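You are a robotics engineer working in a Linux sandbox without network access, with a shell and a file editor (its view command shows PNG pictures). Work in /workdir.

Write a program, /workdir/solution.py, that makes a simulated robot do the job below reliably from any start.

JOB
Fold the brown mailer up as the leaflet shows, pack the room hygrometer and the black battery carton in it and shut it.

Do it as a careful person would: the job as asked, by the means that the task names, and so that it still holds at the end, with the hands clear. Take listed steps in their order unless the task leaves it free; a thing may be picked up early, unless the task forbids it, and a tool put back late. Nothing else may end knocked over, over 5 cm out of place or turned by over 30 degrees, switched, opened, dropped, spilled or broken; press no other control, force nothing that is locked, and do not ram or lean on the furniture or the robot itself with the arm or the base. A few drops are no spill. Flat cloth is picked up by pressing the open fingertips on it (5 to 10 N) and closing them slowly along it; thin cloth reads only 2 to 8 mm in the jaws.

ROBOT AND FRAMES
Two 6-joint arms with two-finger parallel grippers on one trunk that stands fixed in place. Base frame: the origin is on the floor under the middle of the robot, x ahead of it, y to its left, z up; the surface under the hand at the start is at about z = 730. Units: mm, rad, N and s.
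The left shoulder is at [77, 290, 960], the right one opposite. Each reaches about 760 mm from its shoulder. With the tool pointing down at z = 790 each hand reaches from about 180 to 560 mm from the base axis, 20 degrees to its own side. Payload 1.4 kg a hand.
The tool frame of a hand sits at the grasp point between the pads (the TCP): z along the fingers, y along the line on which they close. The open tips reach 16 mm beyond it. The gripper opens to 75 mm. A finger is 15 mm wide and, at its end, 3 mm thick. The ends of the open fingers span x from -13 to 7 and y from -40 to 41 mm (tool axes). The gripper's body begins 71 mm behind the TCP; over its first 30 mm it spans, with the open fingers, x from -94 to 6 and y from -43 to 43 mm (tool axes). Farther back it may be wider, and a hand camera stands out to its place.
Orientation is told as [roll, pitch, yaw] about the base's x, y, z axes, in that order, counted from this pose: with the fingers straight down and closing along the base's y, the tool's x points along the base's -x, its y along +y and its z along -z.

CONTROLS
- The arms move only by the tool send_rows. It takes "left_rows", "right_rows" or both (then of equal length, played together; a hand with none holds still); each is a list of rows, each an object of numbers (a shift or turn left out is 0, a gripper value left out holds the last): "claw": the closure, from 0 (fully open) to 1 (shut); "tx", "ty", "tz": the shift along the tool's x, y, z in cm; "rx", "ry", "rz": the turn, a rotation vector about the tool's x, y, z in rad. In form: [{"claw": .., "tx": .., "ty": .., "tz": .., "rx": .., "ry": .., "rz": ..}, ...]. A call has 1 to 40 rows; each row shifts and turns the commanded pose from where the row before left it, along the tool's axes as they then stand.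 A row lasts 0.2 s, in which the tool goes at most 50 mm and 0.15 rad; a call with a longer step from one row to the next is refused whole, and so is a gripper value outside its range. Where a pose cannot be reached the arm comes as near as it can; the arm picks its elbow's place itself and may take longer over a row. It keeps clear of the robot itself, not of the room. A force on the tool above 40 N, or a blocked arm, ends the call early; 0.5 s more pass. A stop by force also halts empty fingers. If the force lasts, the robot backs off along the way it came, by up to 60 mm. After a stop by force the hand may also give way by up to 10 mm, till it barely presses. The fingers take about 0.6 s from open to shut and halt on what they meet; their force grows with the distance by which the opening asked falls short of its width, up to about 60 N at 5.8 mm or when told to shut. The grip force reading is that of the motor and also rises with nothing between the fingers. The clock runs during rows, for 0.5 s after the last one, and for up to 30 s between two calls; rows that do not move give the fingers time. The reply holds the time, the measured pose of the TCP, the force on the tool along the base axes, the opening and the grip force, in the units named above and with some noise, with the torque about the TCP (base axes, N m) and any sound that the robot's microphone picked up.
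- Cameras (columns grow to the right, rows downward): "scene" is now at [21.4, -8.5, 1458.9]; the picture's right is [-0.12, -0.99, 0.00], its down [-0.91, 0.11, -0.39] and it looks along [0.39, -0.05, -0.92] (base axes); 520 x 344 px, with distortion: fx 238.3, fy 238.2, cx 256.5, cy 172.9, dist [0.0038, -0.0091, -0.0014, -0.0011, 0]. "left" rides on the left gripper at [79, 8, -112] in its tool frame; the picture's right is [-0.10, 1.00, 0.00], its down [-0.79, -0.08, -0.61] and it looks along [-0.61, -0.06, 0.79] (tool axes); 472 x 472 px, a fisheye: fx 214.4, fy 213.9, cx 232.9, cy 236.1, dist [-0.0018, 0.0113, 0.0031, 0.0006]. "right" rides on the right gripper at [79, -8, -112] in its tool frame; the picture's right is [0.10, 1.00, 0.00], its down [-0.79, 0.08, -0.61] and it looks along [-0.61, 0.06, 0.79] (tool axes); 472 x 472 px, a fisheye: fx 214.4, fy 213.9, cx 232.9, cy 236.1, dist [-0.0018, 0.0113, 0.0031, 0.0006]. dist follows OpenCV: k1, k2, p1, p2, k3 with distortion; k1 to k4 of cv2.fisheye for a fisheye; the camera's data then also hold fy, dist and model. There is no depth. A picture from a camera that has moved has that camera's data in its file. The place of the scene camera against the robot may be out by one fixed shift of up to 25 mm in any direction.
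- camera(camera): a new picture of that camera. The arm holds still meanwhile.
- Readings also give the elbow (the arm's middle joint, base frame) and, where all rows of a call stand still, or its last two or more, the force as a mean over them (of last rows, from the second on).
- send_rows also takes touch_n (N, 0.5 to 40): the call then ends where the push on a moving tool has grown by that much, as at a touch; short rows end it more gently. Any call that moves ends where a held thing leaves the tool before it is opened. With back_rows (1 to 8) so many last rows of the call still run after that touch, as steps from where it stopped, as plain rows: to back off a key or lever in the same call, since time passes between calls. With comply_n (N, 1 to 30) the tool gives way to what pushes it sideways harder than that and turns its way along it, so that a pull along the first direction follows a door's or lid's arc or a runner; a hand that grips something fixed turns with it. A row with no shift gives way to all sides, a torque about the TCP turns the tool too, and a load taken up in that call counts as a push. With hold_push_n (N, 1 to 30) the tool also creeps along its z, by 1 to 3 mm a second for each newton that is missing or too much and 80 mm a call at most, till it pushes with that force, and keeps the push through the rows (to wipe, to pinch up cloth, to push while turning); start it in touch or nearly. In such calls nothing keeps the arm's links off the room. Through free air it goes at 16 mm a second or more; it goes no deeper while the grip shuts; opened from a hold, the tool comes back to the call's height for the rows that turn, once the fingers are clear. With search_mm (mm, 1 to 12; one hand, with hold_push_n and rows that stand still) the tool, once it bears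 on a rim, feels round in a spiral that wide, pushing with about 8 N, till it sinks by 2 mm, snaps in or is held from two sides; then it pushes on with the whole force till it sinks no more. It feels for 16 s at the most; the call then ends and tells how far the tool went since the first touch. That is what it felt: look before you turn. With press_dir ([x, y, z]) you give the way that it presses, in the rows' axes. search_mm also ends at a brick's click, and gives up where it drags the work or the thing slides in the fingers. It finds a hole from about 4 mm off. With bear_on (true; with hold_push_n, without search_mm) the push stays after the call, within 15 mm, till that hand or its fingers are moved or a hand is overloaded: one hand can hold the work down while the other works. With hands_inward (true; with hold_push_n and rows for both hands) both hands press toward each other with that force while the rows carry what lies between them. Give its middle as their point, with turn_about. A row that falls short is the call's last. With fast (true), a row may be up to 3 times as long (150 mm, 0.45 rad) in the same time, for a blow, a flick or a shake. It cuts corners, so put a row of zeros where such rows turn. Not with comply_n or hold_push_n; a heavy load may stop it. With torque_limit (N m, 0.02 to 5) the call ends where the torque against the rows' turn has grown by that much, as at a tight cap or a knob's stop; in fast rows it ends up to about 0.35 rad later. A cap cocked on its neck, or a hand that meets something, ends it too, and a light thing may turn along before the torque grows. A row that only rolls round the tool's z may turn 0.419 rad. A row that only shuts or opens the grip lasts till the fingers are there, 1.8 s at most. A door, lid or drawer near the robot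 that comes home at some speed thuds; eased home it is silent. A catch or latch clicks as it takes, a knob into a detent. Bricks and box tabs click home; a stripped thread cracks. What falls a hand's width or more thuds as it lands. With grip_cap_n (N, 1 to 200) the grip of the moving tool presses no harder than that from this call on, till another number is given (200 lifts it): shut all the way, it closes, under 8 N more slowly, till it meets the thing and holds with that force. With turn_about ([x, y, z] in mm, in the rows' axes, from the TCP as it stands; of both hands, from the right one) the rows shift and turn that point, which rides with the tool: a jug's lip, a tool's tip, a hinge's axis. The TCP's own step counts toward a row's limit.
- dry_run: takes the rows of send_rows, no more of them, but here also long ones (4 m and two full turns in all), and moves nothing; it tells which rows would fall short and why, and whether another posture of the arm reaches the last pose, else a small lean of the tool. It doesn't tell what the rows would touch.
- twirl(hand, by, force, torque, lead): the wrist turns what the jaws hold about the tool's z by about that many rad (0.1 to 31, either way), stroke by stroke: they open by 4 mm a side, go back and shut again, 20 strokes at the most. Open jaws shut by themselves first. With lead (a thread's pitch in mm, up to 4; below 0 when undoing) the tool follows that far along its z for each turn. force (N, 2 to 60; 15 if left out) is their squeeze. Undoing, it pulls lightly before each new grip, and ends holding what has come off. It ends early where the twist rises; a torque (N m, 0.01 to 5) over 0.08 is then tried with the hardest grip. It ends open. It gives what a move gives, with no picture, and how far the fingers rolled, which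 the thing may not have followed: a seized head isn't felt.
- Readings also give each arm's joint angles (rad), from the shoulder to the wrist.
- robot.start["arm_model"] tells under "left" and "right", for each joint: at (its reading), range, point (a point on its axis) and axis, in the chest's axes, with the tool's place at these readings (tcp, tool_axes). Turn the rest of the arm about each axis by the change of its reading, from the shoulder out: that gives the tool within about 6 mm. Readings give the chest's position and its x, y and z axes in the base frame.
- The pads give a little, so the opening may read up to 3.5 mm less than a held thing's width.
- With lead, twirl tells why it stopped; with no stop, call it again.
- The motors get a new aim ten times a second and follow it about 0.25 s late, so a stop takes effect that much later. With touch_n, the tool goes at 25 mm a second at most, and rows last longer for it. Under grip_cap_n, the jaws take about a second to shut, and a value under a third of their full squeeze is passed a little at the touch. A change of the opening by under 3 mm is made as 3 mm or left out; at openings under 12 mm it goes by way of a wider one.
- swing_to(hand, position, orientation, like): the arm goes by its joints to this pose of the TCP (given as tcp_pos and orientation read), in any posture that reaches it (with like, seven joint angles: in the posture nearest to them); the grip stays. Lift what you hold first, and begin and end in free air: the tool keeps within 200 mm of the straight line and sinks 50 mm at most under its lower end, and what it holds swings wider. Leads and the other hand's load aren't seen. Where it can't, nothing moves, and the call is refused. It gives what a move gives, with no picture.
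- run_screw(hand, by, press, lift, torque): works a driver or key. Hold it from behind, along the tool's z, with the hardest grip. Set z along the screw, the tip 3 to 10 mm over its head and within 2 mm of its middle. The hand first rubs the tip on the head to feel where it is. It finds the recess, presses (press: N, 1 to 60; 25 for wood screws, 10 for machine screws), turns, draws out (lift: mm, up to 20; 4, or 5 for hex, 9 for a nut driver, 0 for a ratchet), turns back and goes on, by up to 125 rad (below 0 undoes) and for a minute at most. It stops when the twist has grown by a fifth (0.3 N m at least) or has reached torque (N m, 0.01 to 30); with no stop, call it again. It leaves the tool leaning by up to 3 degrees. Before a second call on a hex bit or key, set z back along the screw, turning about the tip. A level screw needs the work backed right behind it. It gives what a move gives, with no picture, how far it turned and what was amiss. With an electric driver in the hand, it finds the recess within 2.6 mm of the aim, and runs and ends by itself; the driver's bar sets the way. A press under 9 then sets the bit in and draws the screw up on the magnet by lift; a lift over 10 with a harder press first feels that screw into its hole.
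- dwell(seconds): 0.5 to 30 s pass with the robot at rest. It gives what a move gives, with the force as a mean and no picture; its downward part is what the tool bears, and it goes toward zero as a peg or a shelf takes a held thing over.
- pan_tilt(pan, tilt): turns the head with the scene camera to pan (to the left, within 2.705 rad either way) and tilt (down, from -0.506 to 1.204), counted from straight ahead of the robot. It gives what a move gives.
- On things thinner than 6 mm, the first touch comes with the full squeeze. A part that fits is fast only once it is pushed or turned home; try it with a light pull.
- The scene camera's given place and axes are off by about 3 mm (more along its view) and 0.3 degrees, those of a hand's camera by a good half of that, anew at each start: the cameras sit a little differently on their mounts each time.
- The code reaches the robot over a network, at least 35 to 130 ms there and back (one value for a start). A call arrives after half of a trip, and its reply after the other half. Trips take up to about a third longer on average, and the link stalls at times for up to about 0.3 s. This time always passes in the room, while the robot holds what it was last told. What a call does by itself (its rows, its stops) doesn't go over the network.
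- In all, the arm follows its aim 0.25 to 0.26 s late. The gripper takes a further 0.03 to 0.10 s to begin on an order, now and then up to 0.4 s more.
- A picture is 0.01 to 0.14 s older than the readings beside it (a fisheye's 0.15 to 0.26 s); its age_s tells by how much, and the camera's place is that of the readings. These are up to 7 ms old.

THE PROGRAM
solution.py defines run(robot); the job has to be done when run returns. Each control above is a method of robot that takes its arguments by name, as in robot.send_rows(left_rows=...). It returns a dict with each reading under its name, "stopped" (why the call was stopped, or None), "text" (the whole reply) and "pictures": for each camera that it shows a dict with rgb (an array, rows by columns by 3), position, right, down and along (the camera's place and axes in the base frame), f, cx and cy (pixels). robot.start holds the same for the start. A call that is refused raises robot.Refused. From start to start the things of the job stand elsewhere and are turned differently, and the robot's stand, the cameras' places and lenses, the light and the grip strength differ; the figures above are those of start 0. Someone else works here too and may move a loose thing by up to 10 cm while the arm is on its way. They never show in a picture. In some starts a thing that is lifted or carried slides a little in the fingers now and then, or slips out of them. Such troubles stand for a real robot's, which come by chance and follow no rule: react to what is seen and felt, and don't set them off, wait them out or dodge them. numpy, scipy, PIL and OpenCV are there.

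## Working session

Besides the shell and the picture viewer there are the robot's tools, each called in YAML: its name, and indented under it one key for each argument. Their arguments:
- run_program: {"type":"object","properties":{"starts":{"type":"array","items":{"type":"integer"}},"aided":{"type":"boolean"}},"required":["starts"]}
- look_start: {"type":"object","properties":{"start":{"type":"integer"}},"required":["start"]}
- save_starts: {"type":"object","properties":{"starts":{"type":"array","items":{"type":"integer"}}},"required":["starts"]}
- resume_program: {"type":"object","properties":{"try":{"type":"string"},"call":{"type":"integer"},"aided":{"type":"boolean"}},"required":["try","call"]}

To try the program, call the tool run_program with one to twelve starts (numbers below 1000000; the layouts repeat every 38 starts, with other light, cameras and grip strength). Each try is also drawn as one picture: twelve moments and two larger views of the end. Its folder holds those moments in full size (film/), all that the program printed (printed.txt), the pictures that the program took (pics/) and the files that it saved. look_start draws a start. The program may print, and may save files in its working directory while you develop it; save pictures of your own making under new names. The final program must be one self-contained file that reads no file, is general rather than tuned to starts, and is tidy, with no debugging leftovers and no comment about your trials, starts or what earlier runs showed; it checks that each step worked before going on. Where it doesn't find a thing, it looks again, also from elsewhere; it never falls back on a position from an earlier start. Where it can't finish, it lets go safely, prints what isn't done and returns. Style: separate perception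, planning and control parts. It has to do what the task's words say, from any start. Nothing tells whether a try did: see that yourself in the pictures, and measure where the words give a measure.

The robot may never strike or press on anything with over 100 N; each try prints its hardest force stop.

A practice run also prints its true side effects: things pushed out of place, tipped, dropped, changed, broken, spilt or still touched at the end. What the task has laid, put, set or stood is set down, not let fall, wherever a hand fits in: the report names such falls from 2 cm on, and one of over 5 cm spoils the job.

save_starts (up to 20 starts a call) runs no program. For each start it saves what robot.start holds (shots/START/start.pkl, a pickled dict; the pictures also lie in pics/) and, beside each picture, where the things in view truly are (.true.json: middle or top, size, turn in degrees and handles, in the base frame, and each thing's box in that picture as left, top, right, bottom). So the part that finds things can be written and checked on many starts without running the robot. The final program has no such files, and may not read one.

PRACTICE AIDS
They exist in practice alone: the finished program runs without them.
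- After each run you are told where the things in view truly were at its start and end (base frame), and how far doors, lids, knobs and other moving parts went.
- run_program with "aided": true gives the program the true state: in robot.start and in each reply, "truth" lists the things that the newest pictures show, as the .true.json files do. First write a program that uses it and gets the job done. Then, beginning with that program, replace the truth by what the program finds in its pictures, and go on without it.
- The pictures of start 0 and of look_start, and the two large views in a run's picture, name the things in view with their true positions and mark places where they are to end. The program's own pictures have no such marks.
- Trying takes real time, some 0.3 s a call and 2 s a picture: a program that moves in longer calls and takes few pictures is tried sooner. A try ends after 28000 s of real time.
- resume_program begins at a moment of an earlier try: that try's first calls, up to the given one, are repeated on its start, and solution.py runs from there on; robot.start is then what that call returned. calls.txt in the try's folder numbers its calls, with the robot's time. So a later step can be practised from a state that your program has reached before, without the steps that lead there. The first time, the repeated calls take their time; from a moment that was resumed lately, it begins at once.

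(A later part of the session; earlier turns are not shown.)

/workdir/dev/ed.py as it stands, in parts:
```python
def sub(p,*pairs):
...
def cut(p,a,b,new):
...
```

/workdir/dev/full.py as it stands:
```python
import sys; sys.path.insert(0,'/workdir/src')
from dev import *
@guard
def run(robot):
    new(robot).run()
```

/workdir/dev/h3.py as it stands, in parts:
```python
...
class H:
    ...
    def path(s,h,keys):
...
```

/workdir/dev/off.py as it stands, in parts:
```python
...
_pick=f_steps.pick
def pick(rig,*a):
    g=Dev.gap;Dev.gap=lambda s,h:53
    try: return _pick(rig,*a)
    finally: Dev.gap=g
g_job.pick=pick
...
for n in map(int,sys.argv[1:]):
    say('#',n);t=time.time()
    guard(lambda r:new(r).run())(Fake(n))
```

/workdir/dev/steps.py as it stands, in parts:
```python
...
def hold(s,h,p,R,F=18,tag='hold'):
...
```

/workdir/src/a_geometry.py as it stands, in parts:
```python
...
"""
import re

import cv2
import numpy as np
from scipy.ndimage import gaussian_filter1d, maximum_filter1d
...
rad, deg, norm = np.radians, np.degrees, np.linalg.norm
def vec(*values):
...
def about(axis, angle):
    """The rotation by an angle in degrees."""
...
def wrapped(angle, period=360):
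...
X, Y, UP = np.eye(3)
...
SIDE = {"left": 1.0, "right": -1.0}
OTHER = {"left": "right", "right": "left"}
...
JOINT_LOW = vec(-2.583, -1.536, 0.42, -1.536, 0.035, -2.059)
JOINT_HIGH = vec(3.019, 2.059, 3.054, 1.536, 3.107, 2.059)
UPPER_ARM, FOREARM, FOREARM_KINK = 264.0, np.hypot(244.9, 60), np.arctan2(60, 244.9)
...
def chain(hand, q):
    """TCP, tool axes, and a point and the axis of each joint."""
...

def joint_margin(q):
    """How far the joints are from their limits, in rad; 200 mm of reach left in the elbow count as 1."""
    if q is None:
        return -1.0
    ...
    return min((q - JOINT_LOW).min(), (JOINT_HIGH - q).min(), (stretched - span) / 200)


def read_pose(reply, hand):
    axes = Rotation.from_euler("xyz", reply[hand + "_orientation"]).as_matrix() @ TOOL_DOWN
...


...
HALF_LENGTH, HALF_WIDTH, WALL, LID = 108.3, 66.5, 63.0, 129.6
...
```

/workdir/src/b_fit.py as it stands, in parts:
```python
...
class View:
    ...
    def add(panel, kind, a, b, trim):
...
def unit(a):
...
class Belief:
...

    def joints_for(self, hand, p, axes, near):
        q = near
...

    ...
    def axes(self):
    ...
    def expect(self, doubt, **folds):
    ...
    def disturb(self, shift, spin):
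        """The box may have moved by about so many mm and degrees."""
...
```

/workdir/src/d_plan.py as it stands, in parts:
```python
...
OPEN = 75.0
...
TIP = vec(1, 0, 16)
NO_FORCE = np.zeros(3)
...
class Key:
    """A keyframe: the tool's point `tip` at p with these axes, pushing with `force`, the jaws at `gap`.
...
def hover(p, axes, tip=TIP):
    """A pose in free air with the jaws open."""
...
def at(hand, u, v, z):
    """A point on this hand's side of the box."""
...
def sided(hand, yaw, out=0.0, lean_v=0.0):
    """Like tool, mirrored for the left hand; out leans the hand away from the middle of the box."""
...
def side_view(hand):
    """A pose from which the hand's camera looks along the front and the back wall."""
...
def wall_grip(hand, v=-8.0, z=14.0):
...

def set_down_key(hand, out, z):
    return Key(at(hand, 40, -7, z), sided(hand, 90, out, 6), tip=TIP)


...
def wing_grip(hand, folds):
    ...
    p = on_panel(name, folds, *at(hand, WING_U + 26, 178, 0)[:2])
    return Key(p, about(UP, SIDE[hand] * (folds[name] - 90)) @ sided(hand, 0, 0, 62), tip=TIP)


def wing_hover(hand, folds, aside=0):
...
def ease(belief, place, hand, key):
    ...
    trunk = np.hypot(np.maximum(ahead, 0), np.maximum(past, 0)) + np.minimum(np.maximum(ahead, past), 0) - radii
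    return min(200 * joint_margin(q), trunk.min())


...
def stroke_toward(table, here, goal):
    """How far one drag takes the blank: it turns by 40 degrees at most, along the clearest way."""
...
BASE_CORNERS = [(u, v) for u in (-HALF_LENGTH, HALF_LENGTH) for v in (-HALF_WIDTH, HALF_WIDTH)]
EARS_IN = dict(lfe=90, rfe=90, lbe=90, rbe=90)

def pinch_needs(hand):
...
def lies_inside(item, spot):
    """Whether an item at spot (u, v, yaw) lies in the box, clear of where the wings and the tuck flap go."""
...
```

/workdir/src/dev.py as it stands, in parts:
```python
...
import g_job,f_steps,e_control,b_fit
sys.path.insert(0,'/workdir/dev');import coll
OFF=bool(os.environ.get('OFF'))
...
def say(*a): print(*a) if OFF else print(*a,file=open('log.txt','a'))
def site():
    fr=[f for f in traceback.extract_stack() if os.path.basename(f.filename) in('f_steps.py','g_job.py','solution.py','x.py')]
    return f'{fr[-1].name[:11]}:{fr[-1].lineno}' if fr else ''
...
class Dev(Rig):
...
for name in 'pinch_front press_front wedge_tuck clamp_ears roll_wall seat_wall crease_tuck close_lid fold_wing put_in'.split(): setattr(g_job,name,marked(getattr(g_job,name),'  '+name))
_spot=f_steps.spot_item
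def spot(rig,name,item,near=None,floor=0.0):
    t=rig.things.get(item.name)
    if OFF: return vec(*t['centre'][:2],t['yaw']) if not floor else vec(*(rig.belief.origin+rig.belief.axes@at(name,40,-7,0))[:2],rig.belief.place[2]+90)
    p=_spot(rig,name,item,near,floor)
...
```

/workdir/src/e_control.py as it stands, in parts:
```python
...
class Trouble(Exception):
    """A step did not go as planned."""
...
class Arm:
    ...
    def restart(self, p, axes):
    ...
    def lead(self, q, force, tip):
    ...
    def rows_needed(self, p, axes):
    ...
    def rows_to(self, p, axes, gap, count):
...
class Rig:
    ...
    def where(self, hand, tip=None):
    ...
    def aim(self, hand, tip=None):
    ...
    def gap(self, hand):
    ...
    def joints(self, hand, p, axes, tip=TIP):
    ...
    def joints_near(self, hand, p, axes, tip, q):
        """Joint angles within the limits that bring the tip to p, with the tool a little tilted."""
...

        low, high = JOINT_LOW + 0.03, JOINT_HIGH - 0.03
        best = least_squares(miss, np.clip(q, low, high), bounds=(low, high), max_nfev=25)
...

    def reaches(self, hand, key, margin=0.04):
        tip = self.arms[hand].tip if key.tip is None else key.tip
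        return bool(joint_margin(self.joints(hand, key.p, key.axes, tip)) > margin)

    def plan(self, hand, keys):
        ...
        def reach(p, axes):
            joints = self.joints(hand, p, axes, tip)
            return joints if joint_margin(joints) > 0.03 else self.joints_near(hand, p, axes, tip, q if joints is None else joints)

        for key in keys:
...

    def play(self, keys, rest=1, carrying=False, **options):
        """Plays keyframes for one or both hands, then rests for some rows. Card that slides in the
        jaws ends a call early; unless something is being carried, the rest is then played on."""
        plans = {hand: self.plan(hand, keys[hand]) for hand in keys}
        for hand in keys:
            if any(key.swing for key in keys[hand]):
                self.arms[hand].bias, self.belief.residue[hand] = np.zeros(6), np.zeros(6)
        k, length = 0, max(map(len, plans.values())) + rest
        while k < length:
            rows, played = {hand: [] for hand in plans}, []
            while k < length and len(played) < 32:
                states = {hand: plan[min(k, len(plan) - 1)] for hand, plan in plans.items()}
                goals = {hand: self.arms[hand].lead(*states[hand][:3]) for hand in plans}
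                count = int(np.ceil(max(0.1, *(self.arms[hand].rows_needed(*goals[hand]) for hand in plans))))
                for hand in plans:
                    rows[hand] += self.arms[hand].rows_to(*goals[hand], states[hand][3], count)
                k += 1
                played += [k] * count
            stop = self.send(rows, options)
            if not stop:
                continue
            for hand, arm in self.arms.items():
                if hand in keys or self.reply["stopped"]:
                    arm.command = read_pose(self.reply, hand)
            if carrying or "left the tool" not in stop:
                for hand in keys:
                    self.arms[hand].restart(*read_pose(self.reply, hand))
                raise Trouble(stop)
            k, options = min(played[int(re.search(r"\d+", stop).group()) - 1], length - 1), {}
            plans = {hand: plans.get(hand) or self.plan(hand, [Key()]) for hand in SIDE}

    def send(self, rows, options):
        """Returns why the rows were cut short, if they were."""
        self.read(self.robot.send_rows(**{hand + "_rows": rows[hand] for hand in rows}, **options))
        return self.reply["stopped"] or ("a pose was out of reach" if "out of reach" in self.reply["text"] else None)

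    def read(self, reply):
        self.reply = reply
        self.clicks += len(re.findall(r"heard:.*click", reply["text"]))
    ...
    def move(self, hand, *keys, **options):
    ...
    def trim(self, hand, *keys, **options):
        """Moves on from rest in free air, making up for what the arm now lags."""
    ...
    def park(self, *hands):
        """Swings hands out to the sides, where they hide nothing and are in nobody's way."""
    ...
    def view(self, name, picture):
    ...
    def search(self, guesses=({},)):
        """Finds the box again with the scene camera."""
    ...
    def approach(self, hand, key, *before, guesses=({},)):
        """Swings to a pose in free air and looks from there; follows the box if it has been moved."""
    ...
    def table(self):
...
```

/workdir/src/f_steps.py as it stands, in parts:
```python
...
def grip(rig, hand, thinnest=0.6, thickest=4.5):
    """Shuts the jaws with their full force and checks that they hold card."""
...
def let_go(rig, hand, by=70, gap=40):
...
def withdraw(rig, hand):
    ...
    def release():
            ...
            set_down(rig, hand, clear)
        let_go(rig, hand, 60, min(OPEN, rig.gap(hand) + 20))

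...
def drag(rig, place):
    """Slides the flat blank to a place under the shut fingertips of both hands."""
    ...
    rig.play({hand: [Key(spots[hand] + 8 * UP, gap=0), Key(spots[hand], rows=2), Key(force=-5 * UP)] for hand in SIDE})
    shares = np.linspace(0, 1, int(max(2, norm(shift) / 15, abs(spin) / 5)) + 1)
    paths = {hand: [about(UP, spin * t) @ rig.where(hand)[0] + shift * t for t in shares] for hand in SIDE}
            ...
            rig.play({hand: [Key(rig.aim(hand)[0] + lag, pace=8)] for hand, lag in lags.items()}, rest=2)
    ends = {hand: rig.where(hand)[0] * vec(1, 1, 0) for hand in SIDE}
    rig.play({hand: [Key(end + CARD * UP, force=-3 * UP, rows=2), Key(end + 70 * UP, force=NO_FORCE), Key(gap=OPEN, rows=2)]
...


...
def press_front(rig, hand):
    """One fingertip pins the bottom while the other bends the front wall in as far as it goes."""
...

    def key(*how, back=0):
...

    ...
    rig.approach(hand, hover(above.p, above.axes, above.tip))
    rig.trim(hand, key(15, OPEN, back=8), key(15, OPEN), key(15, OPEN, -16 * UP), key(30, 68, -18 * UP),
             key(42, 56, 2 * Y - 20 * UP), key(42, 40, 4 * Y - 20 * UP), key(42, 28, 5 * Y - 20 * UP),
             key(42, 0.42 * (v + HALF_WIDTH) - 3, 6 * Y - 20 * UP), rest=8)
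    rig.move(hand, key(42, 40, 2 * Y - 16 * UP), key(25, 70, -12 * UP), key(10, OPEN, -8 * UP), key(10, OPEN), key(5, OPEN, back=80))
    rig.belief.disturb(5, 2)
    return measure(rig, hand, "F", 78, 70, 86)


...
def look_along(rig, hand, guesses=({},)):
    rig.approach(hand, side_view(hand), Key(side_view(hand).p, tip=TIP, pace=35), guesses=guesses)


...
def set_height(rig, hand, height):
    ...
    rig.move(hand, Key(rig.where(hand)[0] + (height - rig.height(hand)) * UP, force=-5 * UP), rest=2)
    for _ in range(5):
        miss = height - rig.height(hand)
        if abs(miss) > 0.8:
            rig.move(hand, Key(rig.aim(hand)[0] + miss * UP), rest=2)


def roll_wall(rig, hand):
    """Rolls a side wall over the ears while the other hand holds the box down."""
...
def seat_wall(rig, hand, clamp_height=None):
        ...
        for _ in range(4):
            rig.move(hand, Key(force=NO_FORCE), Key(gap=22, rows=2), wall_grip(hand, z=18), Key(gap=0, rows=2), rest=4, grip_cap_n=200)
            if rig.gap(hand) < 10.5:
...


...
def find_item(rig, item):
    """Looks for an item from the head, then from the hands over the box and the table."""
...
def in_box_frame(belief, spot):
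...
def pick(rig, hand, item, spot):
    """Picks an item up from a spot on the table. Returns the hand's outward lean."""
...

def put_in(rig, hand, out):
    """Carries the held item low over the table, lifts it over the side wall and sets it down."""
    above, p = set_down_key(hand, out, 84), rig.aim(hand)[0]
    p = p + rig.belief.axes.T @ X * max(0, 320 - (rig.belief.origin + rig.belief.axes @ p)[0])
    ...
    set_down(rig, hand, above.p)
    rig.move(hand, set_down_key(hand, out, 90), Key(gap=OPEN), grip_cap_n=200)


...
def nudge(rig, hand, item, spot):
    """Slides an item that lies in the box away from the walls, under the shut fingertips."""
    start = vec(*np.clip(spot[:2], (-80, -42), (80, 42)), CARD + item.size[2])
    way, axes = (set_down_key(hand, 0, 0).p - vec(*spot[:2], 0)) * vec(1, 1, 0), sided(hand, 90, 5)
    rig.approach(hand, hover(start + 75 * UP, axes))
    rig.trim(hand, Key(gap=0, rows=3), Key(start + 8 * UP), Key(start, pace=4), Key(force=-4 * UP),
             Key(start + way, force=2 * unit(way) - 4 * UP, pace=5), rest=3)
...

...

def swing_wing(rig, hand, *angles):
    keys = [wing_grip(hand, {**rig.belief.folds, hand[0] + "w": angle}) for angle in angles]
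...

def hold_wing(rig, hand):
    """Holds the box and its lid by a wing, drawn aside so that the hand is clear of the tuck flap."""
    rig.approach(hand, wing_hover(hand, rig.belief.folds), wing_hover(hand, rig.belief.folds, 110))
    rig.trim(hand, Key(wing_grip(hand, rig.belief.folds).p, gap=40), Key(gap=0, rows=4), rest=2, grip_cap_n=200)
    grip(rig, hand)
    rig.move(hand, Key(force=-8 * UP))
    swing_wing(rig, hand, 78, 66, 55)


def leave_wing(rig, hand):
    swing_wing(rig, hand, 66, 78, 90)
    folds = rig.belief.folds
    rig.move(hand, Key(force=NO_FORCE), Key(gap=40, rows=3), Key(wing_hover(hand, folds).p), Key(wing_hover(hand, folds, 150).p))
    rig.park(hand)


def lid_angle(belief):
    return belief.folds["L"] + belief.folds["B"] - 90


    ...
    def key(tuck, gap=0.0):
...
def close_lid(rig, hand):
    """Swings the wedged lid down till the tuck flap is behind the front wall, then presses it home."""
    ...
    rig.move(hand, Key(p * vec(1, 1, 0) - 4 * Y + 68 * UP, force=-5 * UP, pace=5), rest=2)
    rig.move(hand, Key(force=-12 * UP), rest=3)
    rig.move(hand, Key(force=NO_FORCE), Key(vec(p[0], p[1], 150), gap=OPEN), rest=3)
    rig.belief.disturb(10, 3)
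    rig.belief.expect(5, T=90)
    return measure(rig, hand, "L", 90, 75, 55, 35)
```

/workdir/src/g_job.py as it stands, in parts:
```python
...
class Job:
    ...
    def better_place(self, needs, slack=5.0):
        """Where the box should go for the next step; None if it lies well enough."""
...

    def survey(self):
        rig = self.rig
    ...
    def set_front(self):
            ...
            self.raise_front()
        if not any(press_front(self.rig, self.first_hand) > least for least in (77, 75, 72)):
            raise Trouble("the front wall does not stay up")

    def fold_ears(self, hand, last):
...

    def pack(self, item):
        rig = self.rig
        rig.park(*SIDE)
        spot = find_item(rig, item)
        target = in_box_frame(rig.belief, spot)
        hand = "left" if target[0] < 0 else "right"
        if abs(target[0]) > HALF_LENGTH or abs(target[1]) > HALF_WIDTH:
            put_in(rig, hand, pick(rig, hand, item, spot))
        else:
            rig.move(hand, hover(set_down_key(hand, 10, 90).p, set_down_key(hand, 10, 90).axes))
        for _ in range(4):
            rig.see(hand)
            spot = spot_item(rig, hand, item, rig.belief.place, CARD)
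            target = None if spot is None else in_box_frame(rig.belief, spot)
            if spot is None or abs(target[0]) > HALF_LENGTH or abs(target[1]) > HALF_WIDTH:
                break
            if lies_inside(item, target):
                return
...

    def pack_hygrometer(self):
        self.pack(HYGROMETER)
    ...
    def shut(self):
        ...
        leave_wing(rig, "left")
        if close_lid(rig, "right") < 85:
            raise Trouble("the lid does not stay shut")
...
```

```bash
cd /workdir; cp -r src src_bak_1515; cat > /tmp/e1.py <<'EOF'
import sys; sys.path.insert(0,'/workdir/dev')
from ed import sub, cut
# joint limits
sub('a_geometry.py','import re\n\n','import re\nfrom contextlib import suppress\n\n')
cut('a_geometry.py','def joint_margin(q):','def read_pose','''def joint_margin(q, limits=(JOINT_LOW, JOINT_HIGH)):
    """How far the joints are from their limits, in rad; 200 mm of reach left in the elbow count as 1."""
    if q is None:
        return -1.0
    bends = vec(JOINT_LOW[2], q[2]) - FOREARM_KINK
    stretched, span = np.sqrt(UPPER_ARM**2 + FOREARM**2 + 2 * UPPER_ARM * FOREARM * np.cos(bends))
    return min((q - limits[0]).min(), (limits[1] - q).min(), (stretched - span) / 200)


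''')
sub('b_fit.py','''    def joints_for(self, hand, p, axes, near):''','''    def limits(self, hand):
        """The joints' ranges as the motors read them: a joint that is read wrongly meets its stop early."""
        offsets = 1.4 * self.mean[self.ERROR[hand]][:6]
        return JOINT_LOW - np.minimum(offsets, 0), JOINT_HIGH - np.maximum(offsets, 0)

    def joints_for(self, hand, p, axes, near):''')
sub('d_plan.py','return min(200 * joint_margin(q), trunk.min())','return min(200 * joint_margin(q, belief.limits(hand)), trunk.min())')
sub('e_control.py','low, high = JOINT_LOW + 0.03, JOINT_HIGH - 0.03','low, high = self.belief.limits(hand) + vec(0.02, -0.02)[:, None]',
 'return bool(joint_margin(self.joints(hand, key.p, key.axes, tip)) > margin)','return bool(joint_margin(self.joints(hand, key.p, key.axes, tip), self.belief.limits(hand)) > margin)',
 '''            return joints if joint_margin(joints) > 0.03 else self.joints_near(hand, p, axes, tip, q if joints is None else joints)
''','''            if joint_margin(joints, self.belief.limits(hand)) > 0.02:
                return joints
            return self.joints_near(hand, p, axes, tip, q if joints is None else joints)
''')
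cut('e_control.py','    def play(self, keys','    def send(self','''    def play(self, keys, rest=1, carrying=False, **options):
        """Plays keyframes for one or both hands, then rests for some rows. Card that slides in the
        jaws ends a call early, and so does a jolt. Unless something is being carried, the rest is then
        played on; after a stop by force only once, and only if the hands are still on their way."""
        plans = {hand: self.plan(hand, keys[hand]) for hand in keys}
        swinging = [hand for hand in keys if any(key.swing for key in keys[hand])]
        for hand in swinging:
            self.arms[hand].bias, self.belief.residue[hand] = np.zeros(6), np.zeros(6)
        k, length, least, jolts = 0, max(map(len, plans.values())) + rest, 1, int(not swinging)
        while k < length:
            rows, played = {hand: [] for hand in plans}, []
            while k < length and len(played) < 32:
                states = {hand: plan[min(k, len(plan) - 1)] for hand, plan in plans.items()}
                goals = {hand: self.arms[hand].lead(*states[hand][:3]) for hand in plans}
                count = int(np.ceil(max(least, *(self.arms[hand].rows_needed(*goals[hand]) for hand in plans))))
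                for hand in plans:
                    rows[hand] += self.arms[hand].rows_to(*goals[hand], states[hand][3], count)
                k, least = k + 1, 1
                played += [k] * count
            stop = self.send(rows, options)
            if not stop:
                continue
            for hand, arm in self.arms.items():
                if hand in keys or self.reply["stopped"]:
                    arm.command = read_pose(self.reply, hand)
            row = re.search(r"row (\\d+)", stop)
            k = min(played[min(int(row[1]), len(played)) - 1] if row else k, length - 1)
            astray = max(norm(chain(hand, plan[min(k, len(plan) - 1)][0])[0] - self.arms[hand].command[0])
                         for hand, plan in plans.items())
            slid = "left the tool" in stop
            if carrying or not (slid or row and jolts and astray < 20):
                for hand in keys:
                    self.arms[hand].restart(*read_pose(self.reply, hand))
                raise Trouble(stop)
            least, jolts, options = 4, jolts - (not slid), {}
            plans = {hand: plans.get(hand) or self.plan(hand, [Key()]) for hand in SIDE}

''')
# wing
sub('d_plan.py','sided(hand, 0, 0, 62)','sided(hand, 0, 0, 69)')
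cut('f_steps.py','def swing_wing(','def lid_angle','''def hold_wing(rig, hand):
    """Holds the box and its lid by a wing, drawn aside so that the hand is clear of the tuck flap."""
    name = hand[0] + "w"
    rig.approach(hand, wing_hover(hand, rig.belief.folds), wing_hover(hand, rig.belief.folds, 110))
    rig.trim(hand, Key(wing_grip(hand, rig.belief.folds).p, gap=40), Key(gap=0, rows=4), rest=2, grip_cap_n=200)
    grip(rig, hand)
    rig.move(hand, Key(force=-8 * UP), *(wing_grip(hand, {**rig.belief.folds, name: angle}) for angle in (80, 73, 67)))
    rig.belief.expect(3, **{name: 67})
    rig.belief.disturb(3, 2)


def leave_wing(rig, hand):
    folds = rig.belief.folds
    rig.move(hand, Key(force=NO_FORCE), Key(gap=60, rows=4), Key(wing_hover(hand, folds).p), Key(wing_hover(hand, folds, 150).p))
    rig.belief.expect(4, **{hand[0] + "w": 88})
    rig.park(hand)


''')
# press_front
sub('f_steps.py','''    rig.trim(hand, key(15, OPEN, back=8), key(15, OPEN), key(15, OPEN, -16 * UP), key(30, 68, -18 * UP),
             key(42, 56, 2 * Y - 20 * UP), key(42, 40, 4 * Y - 20 * UP), key(42, 28, 5 * Y - 20 * UP),
             key(42, 0.42 * (v + HALF_WIDTH) - 3, 6 * Y - 20 * UP), rest=8)
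    rig.move(hand, key(42, 40, 2 * Y - 16 * UP), key(25, 70, -12 * UP), key(10, OPEN, -8 * UP), key(10, OPEN), key(5, OPEN, back=80))
''','''    lean = next((lean for lean in (42, 39, 36, 33) if rig.reaches(hand, key(lean, 56))), 30)
    rig.trim(hand, key(15, OPEN, back=8), key(15, OPEN), key(15, OPEN, -16 * UP), key(30, 68, -18 * UP),
             key(lean, 56, 2 * Y - 20 * UP), rest=0)
    with suppress(Trouble):
        rig.move(hand, key(lean, 40, 4 * Y - 20 * UP), key(lean, 28, 5 * Y - 20 * UP),
                 key(lean, 0.42 * (v + HALF_WIDTH) - 3, 6 * Y - 20 * UP), rest=8, carrying=True)
    rig.move(hand, key(lean, 45, -14 * UP), key(25, 70, -12 * UP), key(10, OPEN, -8 * UP), key(10, OPEN), key(5, OPEN, back=80))
''',
 'let_go(rig, hand, 60, min(OPEN, rig.gap(hand) + 20))','let_go(rig, hand, 60, min(OPEN, rig.gap(hand) + (14 if rig.laden == hand else 40)))',
 'wall_grip(hand, z=18), Key(gap=0, rows=2), rest=4','wall_grip(hand, z=18), Key(gap=0, rows=4), rest=3')
# drag
sub('d_plan.py','''EARS_IN = dict(''','''CORNER_FRICTION = 1.6


def glide(spots, goals):
    """The rigid motion that takes two spots toward their goals, as a map of points and the share done."""
    middle, shift = spots.mean(0), (goals - spots).mean(0) * vec(1, 1, 0)
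    spin = wrapped(deg(np.diff([np.arctan2(*(pair[1] - pair[0])[1::-1]) for pair in (spots, goals)]))[0])
    return lambda points, share: (points - middle) @ about(UP, spin * share).T + middle + shift * share


def drag_keys(first_spots, spots, goals):
    """Takes two fingertips from their spots to their goals. Between them they push with the force and
    the torque of the blank's friction, which lay at the box frame's origin when they took hold."""
    corners, motion = glide(first_spots, spots)(np.c_[BASE_CORNERS, np.zeros(4)], 1), glide(spots, goals)
    shares, keys = np.linspace(0, 1, int(max(2, norm(goals - spots, axis=1).max() / 12)) + 1), []
    for before, share in zip(shares, shares[1:]):
        frictions = CORNER_FRICTION * unit(motion(corners, share) - motion(corners, before))
        tips = motion(spots, share)
        levers = tips - tips.mean(0)
        torque = np.cross(motion(corners, share) - tips.mean(0), frictions).sum(0)[2] * UP
        pushes = frictions.sum(0) / 2 + np.cross(torque, levers) / (levers**2).sum()
        keys.append([Key(tip, force=push - 5 * UP, rows=1) for tip, push in zip(tips, pushes)])
    return dict(zip(SIDE, zip(*keys)))


EARS_IN = dict(''')
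cut('f_steps.py','    shares = np.linspace(0, 1, int(max(2, norm(shift) / 15','    ends = {hand','''    first_spots = np.array([rig.where(hand)[0] for hand in SIDE])
    goals = first_spots @ about(UP, spin).T + shift
    for _ in range(3):
        spots = np.array([rig.where(hand)[0] for hand in SIDE])
        if norm((goals - spots)[:, :2], axis=1).max() > 8:
            rig.play(drag_keys(first_spots, spots, goals), rest=2)
''')
sub('g_job.py','''    def survey(self):''','''    def lay_out(self, hand, slack=5.0):
        """Drags the blank to where this hand can work on the front wall."""
        for _ in range(5):
            place = self.better_place(pinch_needs(hand), slack)
            if place is None:
                break
            drag(self.rig, stroke_toward(self.rig.table(), self.rig.belief.place, place))
        self.rig.park(OTHER[hand])

    def survey(self):''','''            for _ in range(5):
                place = self.better_place(pinch_needs(hand))
                if place is None:
                    break
                drag(rig, stroke_toward(rig.table(), rig.belief.place, place))
            rig.park(OTHER[hand])
''','''            self.lay_out(hand)
''','''        if not any(press_front(self.rig, self.first_hand) > least for least in (77, 75, 72)):
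            raise Trouble("the front wall does not stay up")
''','''        for least in (77, 75, 72):
            self.lay_out(self.first_hand, 25)
            if press_front(self.rig, self.first_hand) > least:
                return
        raise Trouble("the front wall does not stay up")
''')
# pack
sub('d_plan.py','''def set_down_key(hand, out, z):
    return Key(at(hand, 40, -7, z), sided(hand, 90, out, 6), tip=TIP)''','''def set_down_key(hand, out, z, length=70):
    """The hand over the place in the box for an item of this length."""
    return Key(at(hand, 76 - length / 2, -7, z), sided(hand, 90, out, 6), tip=TIP)''')
sub('f_steps.py','def put_in(rig, hand, out):','def put_in(rig, hand, item, out):','above, p = set_down_key(hand, out, 84), rig.aim(hand)[0]','above, p = set_down_key(hand, out, 84, item.size[1]), rig.aim(hand)[0]',
 'rig.move(hand, set_down_key(hand, out, 90), Key(gap=OPEN), grip_cap_n=200)','rig.move(hand, above, Key(gap=OPEN), grip_cap_n=200)',
 '''    way, axes = (set_down_key(hand, 0, 0).p - vec(*spot[:2], 0)) * vec(1, 1, 0), sided(hand, 90, 5)
    rig.approach(hand, hover(start + 75 * UP, axes))
''','''    way, axes = set_down_key(hand, 0, 0, item.size[1]).p - vec(*spot[:2], 0), sided(hand, 90, 5)
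    rig.approach(hand, Key(start + 75 * UP), hover(at(hand, 220, -10, 110), axes))
''')
cut('g_job.py','    def pack(self, item):','    def pack_hygrometer','''    def pack(self, item):
        rig = self.rig
        for _ in range(5):
            rig.park(*SIDE)
            rig.search()
            spot = find_item(rig, item)
            target = in_box_frame(rig.belief, spot)
            hand = "left" if target[0] < 0 else "right"
            if lies_inside(item, target):
                return
            if abs(target[0]) < HALF_LENGTH and abs(target[1]) < HALF_WIDTH:
                nudge(rig, hand, item, target)
            else:
                put_in(rig, hand, item, pick(rig, hand, item, spot))
        raise Trouble(f"the {item.name} does not lie in the box")

''')
sub('g_job.py','if close_lid(rig, "right") < 85:','if close_lid(rig, "right") < 79:')
sub('f_steps.py','''    rig.move(hand, Key(force=-12 * UP), rest=3)
    rig.move(hand, Key(force=NO_FORCE), Key(vec(p[0], p[1], 150), gap=OPEN), rest=3)
    rig.belief.disturb(10, 3)
''','''    rig.move(hand, Key(force=-12 * UP), rest=3)
    height = rig.where(hand)[0][2]
    rig.move(hand, Key(force=NO_FORCE), Key(vec(p[0], p[1], 150), gap=OPEN), rest=3)
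    if height > 82:
        raise Trouble("the lid does not go down")
    rig.belief.disturb(10, 3)
''',
'''    rig.approach(hand, side_view(hand), Key(side_view(hand).p, tip=TIP, pace=35), guesses=guesses)''',
'''    view = side_view(hand)
    rig.approach(hand, view, Key(view.p, view.axes, tip=TIP, pace=35), guesses=guesses)''')
sub('dev.py','''    if OFF: return vec(*t['centre'][:2],t['yaw']) if not floor else vec(*(rig.belief.origin+rig.belief.axes@at(name,40,-7,0))[:2],rig.belief.place[2]+90)''',
'''    if OFF: return vec(*t['centre'][:2],t['yaw']) if item.name not in PACKED else vec(*(rig.belief.origin+rig.belief.axes@vec(0,-7,0))[:2],rig.belief.place[2]+90)''',
'_spot=f_steps.spot_item','PACKED=set()\n_spot=f_steps.spot_item')
EOF
python3 /tmp/e1.py && cat >> /tmp/x <<'EOF'
EOF
python3 - <<'EOF'
s=open('/workdir/dev/off.py').read()
s=s.replace("    try: return _pick(rig,*a)\n    finally: Dev.gap=g","    try: return _pick(rig,*a)\n    finally: Dev.gap=g;PACKED.add(a[1].name)")
s=s.replace("say('#',n);","say('#',n);PACKED.clear();")
open('/workdir/dev/off.py','w').write(s)
EOF
grep -n "z=\|close_lid" runs/089_start2/log.txt | tail -12 | cut -c1-200; time V=1 PC=8 CL=8 python3 dev/off.py 33 2>&1 | cut -c1-150
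```

```text
# 33
== survey 0,0,0
== raise_front 316,45,-85
   raise_front:56 place 360,100,-90 cost 0+0 here 316,45,-85 75+103 edge 192
   raise_front:56 place 360,60,-95 cost 0+1 here 316,45,-85 51+61 edge 192
   better_plac:20 place 360,100,-90 cost 0+0 here 316,45,-85 75+103 edge 192
   better_plac:20 place 360,100,-90 cost 0+0 here 360,100,-90 0+0 edge 192
==   pinch_front 360,100,-90
   better_plac:20 place 360,100,-90 cost 0+0 here 360,100,-90 0+0 edge 192
==   pinch_front 360,100,-90
== set_front 360,100,-90
   better_plac:20 place 360,100,-90 cost 0+0 here 360,100,-90 0+0 edge 192
==   press_front 360,100,-90
== first_ears 360,100,-90
   better_plac:20 place 360,100,-90 cost 0+0 here 360,100,-90 0+0 edge 192
   better_plac:20 place 360,100,-90 cost 0+0 here 360,100,-90 0+0 edge 192
== second_ears 360,100,-90
   better_plac:20 place 360,100,-90 cost 0+0 here 360,100,-90 0+0 edge 192
   better_plac:20 place 350,80,-90 cost 0+0 here 360,100,-90 0+10 edge 192
   better_plac:20 place 350,80,-90 cost 0+0 here 350,80,-90 0+0 edge 192
== first_wall 350,80,-90
turn_back:296 PANEL 2 cam F 105,50,47
   better_plac:20 place 350,80,-90 cost 0+0 here 350,80,-90 0+0 edge 192
let_go:24 clear 8,82,74 101,-6,89
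let_go:24 PANEL 7 cam F 101,-6,89
==   clamp_ears 350,80,-90
match_back:319 PANEL -1 body lw -105,32,36
==   roll_wall 350,80,-90
==   seat_wall 350,80,-90
== second_wall 350,80,-90
   better_plac:20 place 350,80,-90 cost 0+0 here 350,80,-90 0+0 edge 192
==   roll_wall 350,80,-90
==   seat_wall 350,80,-90
   better_plac:20 place 390,20,-90 cost 0+0 here 350,80,-90 0+17 edge 192
carry:135 PANEL -1 body L -44,32,14
   better_plac:20 place 390,20,-90 cost 0+0 here 390,20,-90 0+0 edge 192
== pack_hygrometer 390,20,-90
==   put_in 390,20,-90
== pack_carton 390,20,-90
==   put_in 390,20,-90
== fold_wings 390,20,-90
==   fold_wing 390,20,-90
==   fold_wing 390,20,-90
== shut 390,20,-90
==   crease_tuck 390,20,-90
==   wedge_tuck 390,20,-90
wedge_tuck:578 PANEL 6 body T 0,27,174
wedge_tuck:580 PANEL 6 body T 0,27,174
==   close_lid 390,20,-90
!! The mailer is folded, packed and shut. 
END 215 lt=0 lo=0 li=0 rfe=-0 lbe=0 ro=0 F=0 rt=0 lfe=-0 ri=0 rbe=0 lw=0grep: runs/089_start2/log.txt: No such file or directory

real	0m14.775s
user	0m13.795s
sys	0m0.254s
```

```bash
cd /workdir; cp dev/full.py solution.py
```

```text
(no output)
```

run_program:
  starts: [24,16,27,29]
  aided: true

```text
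start 24: the program ran to its end; ended at 953 s after 490 calls; force stops 0; side effects: none; picture: runs/090_start24/film.png
truly, at the start (base frame, mm): brown mailer middle [359.0, 28.0, 731.0], turned -87.0 degrees; room hygrometer middle [452.0, 359.0, 740.0], turned 58.0 degrees; brown mailer inside top [363.0, 28.0, 733.0], turned -87.0 degrees; black battery carton middle [382.0, -278.0, 738.0], turned 76.0 degrees; brown mailer left wall top middle [348.0, 202.0, 731.0], turned to 0.0 degrees (shut 90.0, open 0.0); brown mailer left outer wall middle [351.0, 167.0, 731.0], turned to 0.0 degrees (shut 90.0, open 0.0); brown mailer left inner wall middle [346.0, 236.0, 731.0], turned to 0.0 degrees (shut 90.0, open 0.0); brown mailer left front ear middle [254.0, 156.0, 731.0], turned to -0.0 degrees (shut 90.0, open 0.0); brown mailer left back ear middle [447.0, 168.0, 731.0], turned to 0.0 degrees (shut 90.0, open 0.0); brown mailer right front ear middle [270.0, -113.0, 731.0], turned to -0.0 degrees (shut 90.0, open 0.0); brown mailer right wall top middle [369.0, -147.0, 731.0], turned to 0.0 degrees (shut 90.0, open 0.0); brown mailer right outer wall middle [367.0, -112.0, 731.0], turned to 0.0 degrees (shut 90.0, open 0.0); brown mailer right inner wall middle [371.0, -181.0, 731.0], turned to 0.0 degrees (shut 90.0, open 0.0); brown mailer right back ear middle [463.0, -101.0, 731.0], turned to 0.0 degrees (shut 90.0, open 0.0); brown mailer front wall middle [261.0, 22.0, 731.0], turned to 0.0 degrees (shut 90.0, open 0.0); brown mailer back wall middle [457.0, 34.0, 731.0], turned to -0.0 degrees (shut 90.0, open 0.0)
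truly, at the end (base frame, mm): brown mailer middle [377.0, 54.0, 731.0], turned -111.0 degrees; room hygrometer middle [378.0, 94.0, 743.0], turned -17.0 degrees; brown mailer inside top [381.0, 53.0, 733.0], turned -111.0 degrees; black battery carton middle [354.0, 8.0, 741.0], turned 72.0 degrees; blue plug middle [474.0, -450.0, 736.0], turned 0.0 degrees; shield roof middle [495.0, 498.0, 738.0], turned -90.0 degrees; spacer middle [484.0, 600.0, 743.0], turned -90.0 degrees; red plug middle [513.0, -478.0, 736.0], turned 0.0 degrees; spacer middle [528.0, 600.0, 743.0], turned -90.0 degrees; yellow plug middle [552.0, -450.0, 736.0], turned 0.0 degrees; thumb nut middle [568.0, 470.0, 737.0], turned -90.0 degrees; thumb nut middle [568.0, 530.0, 737.0], turned -90.0 degrees; right peg strip middle [550.0, 600.0, 736.0], turned -90.0 degrees; green plug middle [591.0, -480.0, 735.0], turned 0.0 degrees; spacer middle [572.0, 600.0, 743.0], turned -90.0 degrees; brown mailer left front ear middle [380.0, 165.0, 762.0], turned to 89.6 degrees (shut 90.0, open 0.0)
truly, parts that move: brown mailer left wall top turns from 90 (shut) to 0 (open) degrees: 0 at the start, 0 to 99.5 on the way, 93.7 at the end; brown mailer left outer wall turns from 90 (shut) to 0 (open) degrees: 0 at the start, 0 to 90.4 on the way, 89.6 at the end; brown mailer left inner wall turns from 90 (shut) to 0 (open) degrees: 0 at the start, 0 to 108.5 on the way, 85.6 at the end; brown mailer left front ear turns from 90 (shut) to 0 (open) degrees: -0 at the start, -6.3 to 172 on the way, 89.6 at the end; brown mailer left back ear turns from 90 (shut) to 0 (open) degrees: 0 at the start, 0 to 172 on the way, 89.6 at the end; brown mailer right front ear turns from 90 (shut) to 0 (open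) degrees: -0 at the start, -6.3 to 164.3 on the way, 89.6 at the end; brown mailer right wall top turns from 90 (shut) to 0 (open) degrees: 0 at the start, 0 to 99.3 on the way, 80.7 at the end; brown mailer right outer wall turns from 90 (shut) to 0 (open) degrees: 0 at the start, 0 to 90.4 on the way, 89.6 at the end

start 16: the program ran to its end; ended at 862 s after 435 calls; force stops 0; side effects: none; picture: runs/090_start16/film.png
truly, at the start (base frame, mm): brown mailer middle [425.0, 52.0, 731.0], turned 161.0 degrees; room hygrometer middle [396.0, 329.0, 740.0], turned -5.0 degrees; brown mailer inside top [423.0, 49.0, 733.0], turned 161.0 degrees; black battery carton middle [415.0, -328.0, 738.0], turned 134.0 degrees; brown mailer right outer wall middle [292.0, 97.0, 731.0], turned to 0.0 degrees (shut 90.0, open 0.0); brown mailer right wall top middle [259.0, 108.0, 731.0], turned to 0.0 degrees (shut 90.0, open 0.0); brown mailer right front ear middle [328.0, 187.0, 731.0], turned to -0.0 degrees (shut 90.0, open 0.0); brown mailer right inner wall middle [226.0, 119.0, 731.0], turned to 0.0 degrees (shut 90.0, open 0.0); brown mailer right lid wing middle [248.0, -95.0, 731.0], turned to 0.0 degrees (shut 90.0, open 0.0); brown mailer right back ear middle [266.0, 4.0, 731.0], turned to 0.0 degrees (shut 90.0, open 0.0); brown mailer front wall middle [456.0, 145.0, 731.0], turned to 0.0 degrees (shut 90.0, open 0.0); brown mailer lid middle [362.0, -132.0, 731.0], turned to 0.0 degrees (shut 90.0, open 0.0); brown mailer back wall middle [393.0, -41.0, 731.0], turned to -0.0 degrees (shut 90.0, open 0.0); brown mailer tuck flap middle [333.0, -220.0, 731.0], turned to -0.0 degrees (shut 90.0, open 0.0); brown mailer left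 lid wing middle [476.0, -172.0, 731.0], turned to 0.0 degrees (shut 90.0, open 0.0); brown mailer left outer wall middle [557.0, 7.0, 731.0], turned to 0.0 degrees (shut 90.0, open 0.0)
truly, at the end (base frame, mm): brown mailer middle [340.0, 27.0, 732.0], turned -88.0 degrees; room hygrometer middle [332.0, 63.0, 743.0], turned 1.0 degrees; brown mailer inside top [344.0, 27.0, 733.0], turned -88.0 degrees; black battery carton middle [337.0, -25.0, 741.0], turned -179.0 degrees; blue plug middle [474.0, -500.0, 736.0], turned 0.0 degrees; spacer middle [484.0, 550.0, 743.0], turned -90.0 degrees; shield roof middle [495.0, 448.0, 738.0], turned -90.0 degrees; red plug middle [513.0, -528.0, 736.0], turned 0.0 degrees; spacer middle [528.0, 550.0, 743.0], turned -90.0 degrees; yellow plug middle [552.0, -500.0, 736.0], turned 0.0 degrees; right peg strip middle [550.0, 550.0, 736.0], turned -90.0 degrees; thumb nut middle [568.0, 480.0, 737.0], turned -90.0 degrees; shield base middle [515.0, 660.0, 787.0], turned -90.0 degrees; brown mailer left lid wing middle [364.0, 131.0, 854.0], turned to 75.0 degrees (shut 90.0, open 0.0); thumb nut middle [568.0, 420.0, 737.0], turned -90.0 degrees; spacer middle [572.0, 550.0, 743.0], turned -90.0 degrees
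truly, parts that move: brown mailer right outer wall turns from 90 (shut) to 0 (open) degrees: 0 at the start, 0 to 90.4 on the way, 89.6 at the end; brown mailer right wall top turns from 90 (shut) to 0 (open) degrees: 0 at the start, 0 to 99.1 on the way, 80.6 at the end; brown mailer right front ear turns from 90 (shut) to 0 (open) degrees: -0 at the start, -13.7 to 160.8 on the way, 89.6 at the end; brown mailer right inner wall turns from 90 (shut) to 0 (open) degrees: 0 at the start, 0 to 106.7 on the way, 98.6 at the end; brown mailer right lid wing turns from 90 (shut) to 0 (open) degrees: 0 at the start, 0 to 172 on the way, 93.2 at the end; brown mailer right back ear turns from 90 (shut) to 0 (open) degrees: 0 at the start, 0 to 172 on the way, 89.6 at the end; brown mailer front wall turns from 90 (shut) to 0 (open) degrees: 0 at the start, 0 to 143.1 on the way, 89.5 at the end; brown mailer lid turns from 90 (shut) to 0 (open) degrees: 0 at the start, -1 to 26 on the way, 12.1 at the end

start 27: the program ran to its end; ended at 734 s after 356 calls; force stops 0; side effects: none; picture: runs/090_start27/film.png
truly, at the start (base frame, mm): brown mailer middle [376.0, 4.0, 731.0], turned -113.0 degrees; room hygrometer middle [303.0, 449.0, 740.0], turned -52.0 degrees; brown mailer inside top [380.0, 3.0, 733.0], turned -113.0 degrees; black battery carton middle [409.0, -296.0, 738.0], turned 21.0 degrees; brown mailer right outer wall middle [321.0, -124.0, 731.0], turned to 0.0 degrees (shut 90.0, open 0.0); brown mailer right wall top middle [307.0, -156.0, 731.0], turned to 0.0 degrees (shut 90.0, open 0.0); brown mailer right front ear middle [234.0, -81.0, 731.0], turned to -0.0 degrees (shut 90.0, open 0.0); brown mailer right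 inner wall middle [293.0, -188.0, 731.0], turned to 0.0 degrees (shut 90.0, open 0.0); brown mailer right back ear middle [412.0, -158.0, 731.0], turned to 0.0 degrees (shut 90.0, open 0.0); brown mailer front wall middle [286.0, 43.0, 731.0], turned to 0.0 degrees (shut 90.0, open 0.0); brown mailer back wall middle [466.0, -34.0, 731.0], turned to -0.0 degrees (shut 90.0, open 0.0); brown mailer left front ear middle [340.0, 166.0, 731.0], turned to -0.0 degrees (shut 90.0, open 0.0); brown mailer right lid wing middle [509.0, -184.0, 731.0], turned to 0.0 degrees (shut 90.0, open 0.0); brown mailer left outer wall middle [431.0, 133.0, 731.0], turned to 0.0 degrees (shut 90.0, open 0.0); brown mailer lid middle [555.0, -72.0, 731.0], turned to 0.0 degrees (shut 90.0, open 0.0); brown mailer left wall top middle [445.0, 165.0, 731.0], turned to 0.0 degrees (shut 90.0, open 0.0)
truly, at the end (base frame, mm): brown mailer middle [314.0, 1.0, 732.0], turned -82.0 degrees; room hygrometer middle [302.0, 34.0, 743.0], turned -173.0 degrees; brown mailer inside top [318.0, 1.0, 733.0], turned -82.0 degrees; black battery carton middle [314.0, -48.0, 742.0], turned -171.0 degrees; blue plug middle [424.0, -400.0, 736.0], turned 0.0 degrees; shield roof middle [445.0, 548.0, 738.0], turned -90.0 degrees; red plug middle [463.0, -428.0, 736.0], turned 0.0 degrees; spacer middle [434.0, 650.0, 743.0], turned -90.0 degrees; yellow plug middle [502.0, -400.0, 736.0], turned 0.0 degrees; thumb nut middle [518.0, 520.0, 737.0], turned -90.0 degrees; spacer middle [478.0, 650.0, 743.0], turned -90.0 degrees; thumb nut middle [518.0, 580.0, 737.0], turned -90.0 degrees; green plug middle [541.0, -430.0, 735.0], turned 0.0 degrees; right peg strip middle [500.0, 650.0, 736.0], turned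 -90.0 degrees; spacer middle [522.0, 650.0, 743.0], turned -90.0 degrees; solar cell middle [578.0, 550.0, 735.0], turned -90.0 degrees
truly, parts that move: brown mailer right outer wall turns from 90 (shut) to 0 (open) degrees: 0 at the start, 0 to 90.4 on the way, 89.6 at the end; brown mailer right wall top turns from 90 (shut) to 0 (open) degrees: 0 at the start, 0 to 99.3 on the way, 83.2 at the end; brown mailer right front ear turns from 90 (shut) to 0 (open) degrees: -0 at the start, -9.7 to 166.1 on the way, 89.6 at the end; brown mailer right inner wall turns from 90 (shut) to 0 (open) degrees: 0 at the start, 0 to 99.8 on the way, 96.1 at the end; brown mailer right back ear turns from 90 (shut) to 0 (open) degrees: 0 at the start, 0 to 170.8 on the way, 89.6 at the end; brown mailer front wall turns from 90 (shut) to 0 (open) degrees: 0 at the start, 0 to 141.1 on the way, 89.5 at the end; brown mailer back wall turns from 90 (shut) to 0 (open) degrees: -0 at the start, -0.1 to 91.2 on the way, 91.2 at the end; brown mailer left front ear turns from 90 (shut) to 0 (open) degrees: -0 at the start, -9.7 to 171.6 on the way, 89.6 at the end

start 29: the program ran to its end; ended at 340 s after 126 calls; force stops 0; side effects: none; picture: runs/090_start29/film.png
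truly, at the start (base frame, mm): brown mailer middle [273.0, 132.0, 731.0], turned -64.0 degrees; room hygrometer middle [280.0, 402.0, 740.0], turned -145.0 degrees; brown mailer inside top [276.0, 134.0, 733.0], turned -64.0 degrees; black battery carton middle [270.0, -261.0, 738.0], turned -8.0 degrees; brown mailer right front ear middle [246.0, -32.0, 731.0], turned to -0.0 degrees (shut 90.0, open 0.0); brown mailer right outer wall middle [335.0, 7.0, 731.0], turned to 0.0 degrees (shut 90.0, open 0.0); brown mailer right wall top middle [351.0, -24.0, 731.0], turned to 0.0 degrees (shut 90.0, open 0.0); brown mailer right inner wall middle [366.0, -55.0, 731.0], turned to 0.0 degrees (shut 90.0, open 0.0); brown mailer front wall middle [185.0, 88.0, 731.0], turned to 0.0 degrees (shut 90.0, open 0.0); brown mailer left back ear middle [299.0, 296.0, 731.0], turned to 0.0 degrees (shut 90.0, open 0.0); brown mailer right back ear middle [419.0, 55.0, 731.0], turned to 0.0 degrees (shut 90.0, open 0.0); brown mailer left wall top middle [195.0, 289.0, 731.0], turned to 0.0 degrees (shut 90.0, open 0.0); brown mailer left outer wall middle [210.0, 257.0, 731.0], turned to 0.0 degrees (shut 90.0, open 0.0); brown mailer left lid wing middle [394.0, 327.0, 731.0], turned to 0.0 degrees (shut 90.0, open 0.0); brown mailer left inner wall middle [179.0, 319.0, 731.0], turned to 0.0 degrees (shut 90.0, open 0.0); brown mailer back wall middle [360.0, 176.0, 731.0], turned to -0.0 degrees (shut 90.0, open 0.0)
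truly, at the end (base frame, mm): brown mailer middle [332.0, -44.0, 732.0], turned -81.0 degrees; room hygrometer middle [280.0, 402.0, 740.0], turned -145.0 degrees; brown mailer inside top [336.0, -43.0, 733.0], turned -81.0 degrees; black battery carton middle [272.0, -306.0, 738.0], turned -22.0 degrees; blue plug middle [374.0, -400.0, 736.0], turned 0.0 degrees; shield roof middle [395.0, 548.0, 738.0], turned -90.0 degrees; red plug middle [413.0, -428.0, 736.0], turned 0.0 degrees; yellow plug middle [452.0, -400.0, 736.0], turned 0.0 degrees; thumb nut middle [468.0, 520.0, 737.0], turned -90.0 degrees; thumb nut middle [468.0, 580.0, 737.0], turned -90.0 degrees; green plug middle [491.0, -430.0, 735.0], turned 0.0 degrees; spacer middle [428.0, 650.0, 743.0], turned -90.0 degrees; brown mailer right inner wall middle [365.0, -251.0, 732.0], turned to 0.1 degrees (shut 90.0, open 0.0); right peg strip middle [450.0, 650.0, 736.0], turned -90.0 degrees; spacer middle [472.0, 650.0, 743.0], turned -90.0 degrees; solar cell middle [528.0, 550.0, 735.0], turned -90.0 degrees
truly, parts that move: brown mailer right front ear turns from 90 (shut) to 0 (open) degrees: -0 at the start, -0 to -0 on the way, 0 at the end; brown mailer right outer wall turns from 90 (shut) to 0 (open) degrees: 0 at the start, 0 to 0 on the way, 0 at the end; brown mailer right wall top turns from 90 (shut) to 0 (open) degrees: 0 at the start, -0.1 to 0.2 on the way, 0.1 at the end; brown mailer right inner wall turns from 90 (shut) to 0 (open) degrees: 0 at the start, 0 to 0.1 on the way, 0.1 at the end; brown mailer front wall turns from 90 (shut) to 0 (open) degrees: 0 at the start, 0 to 0 on the way, 0 at the end; brown mailer left back ear turns from 90 (shut) to 0 (open) degrees: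 0 at the start, 0 to 0.1 on the way, 0.1 at the end; brown mailer right back ear turns from 90 (shut) to 0 (open) degrees: 0 at the start, 0 to 0.1 on the way, 0.1 at the end; brown mailer left wall top turns from 90 (shut) to 0 (open) degrees: 0 at the start, 0 to 0.1 on the way, 0 at the end
```

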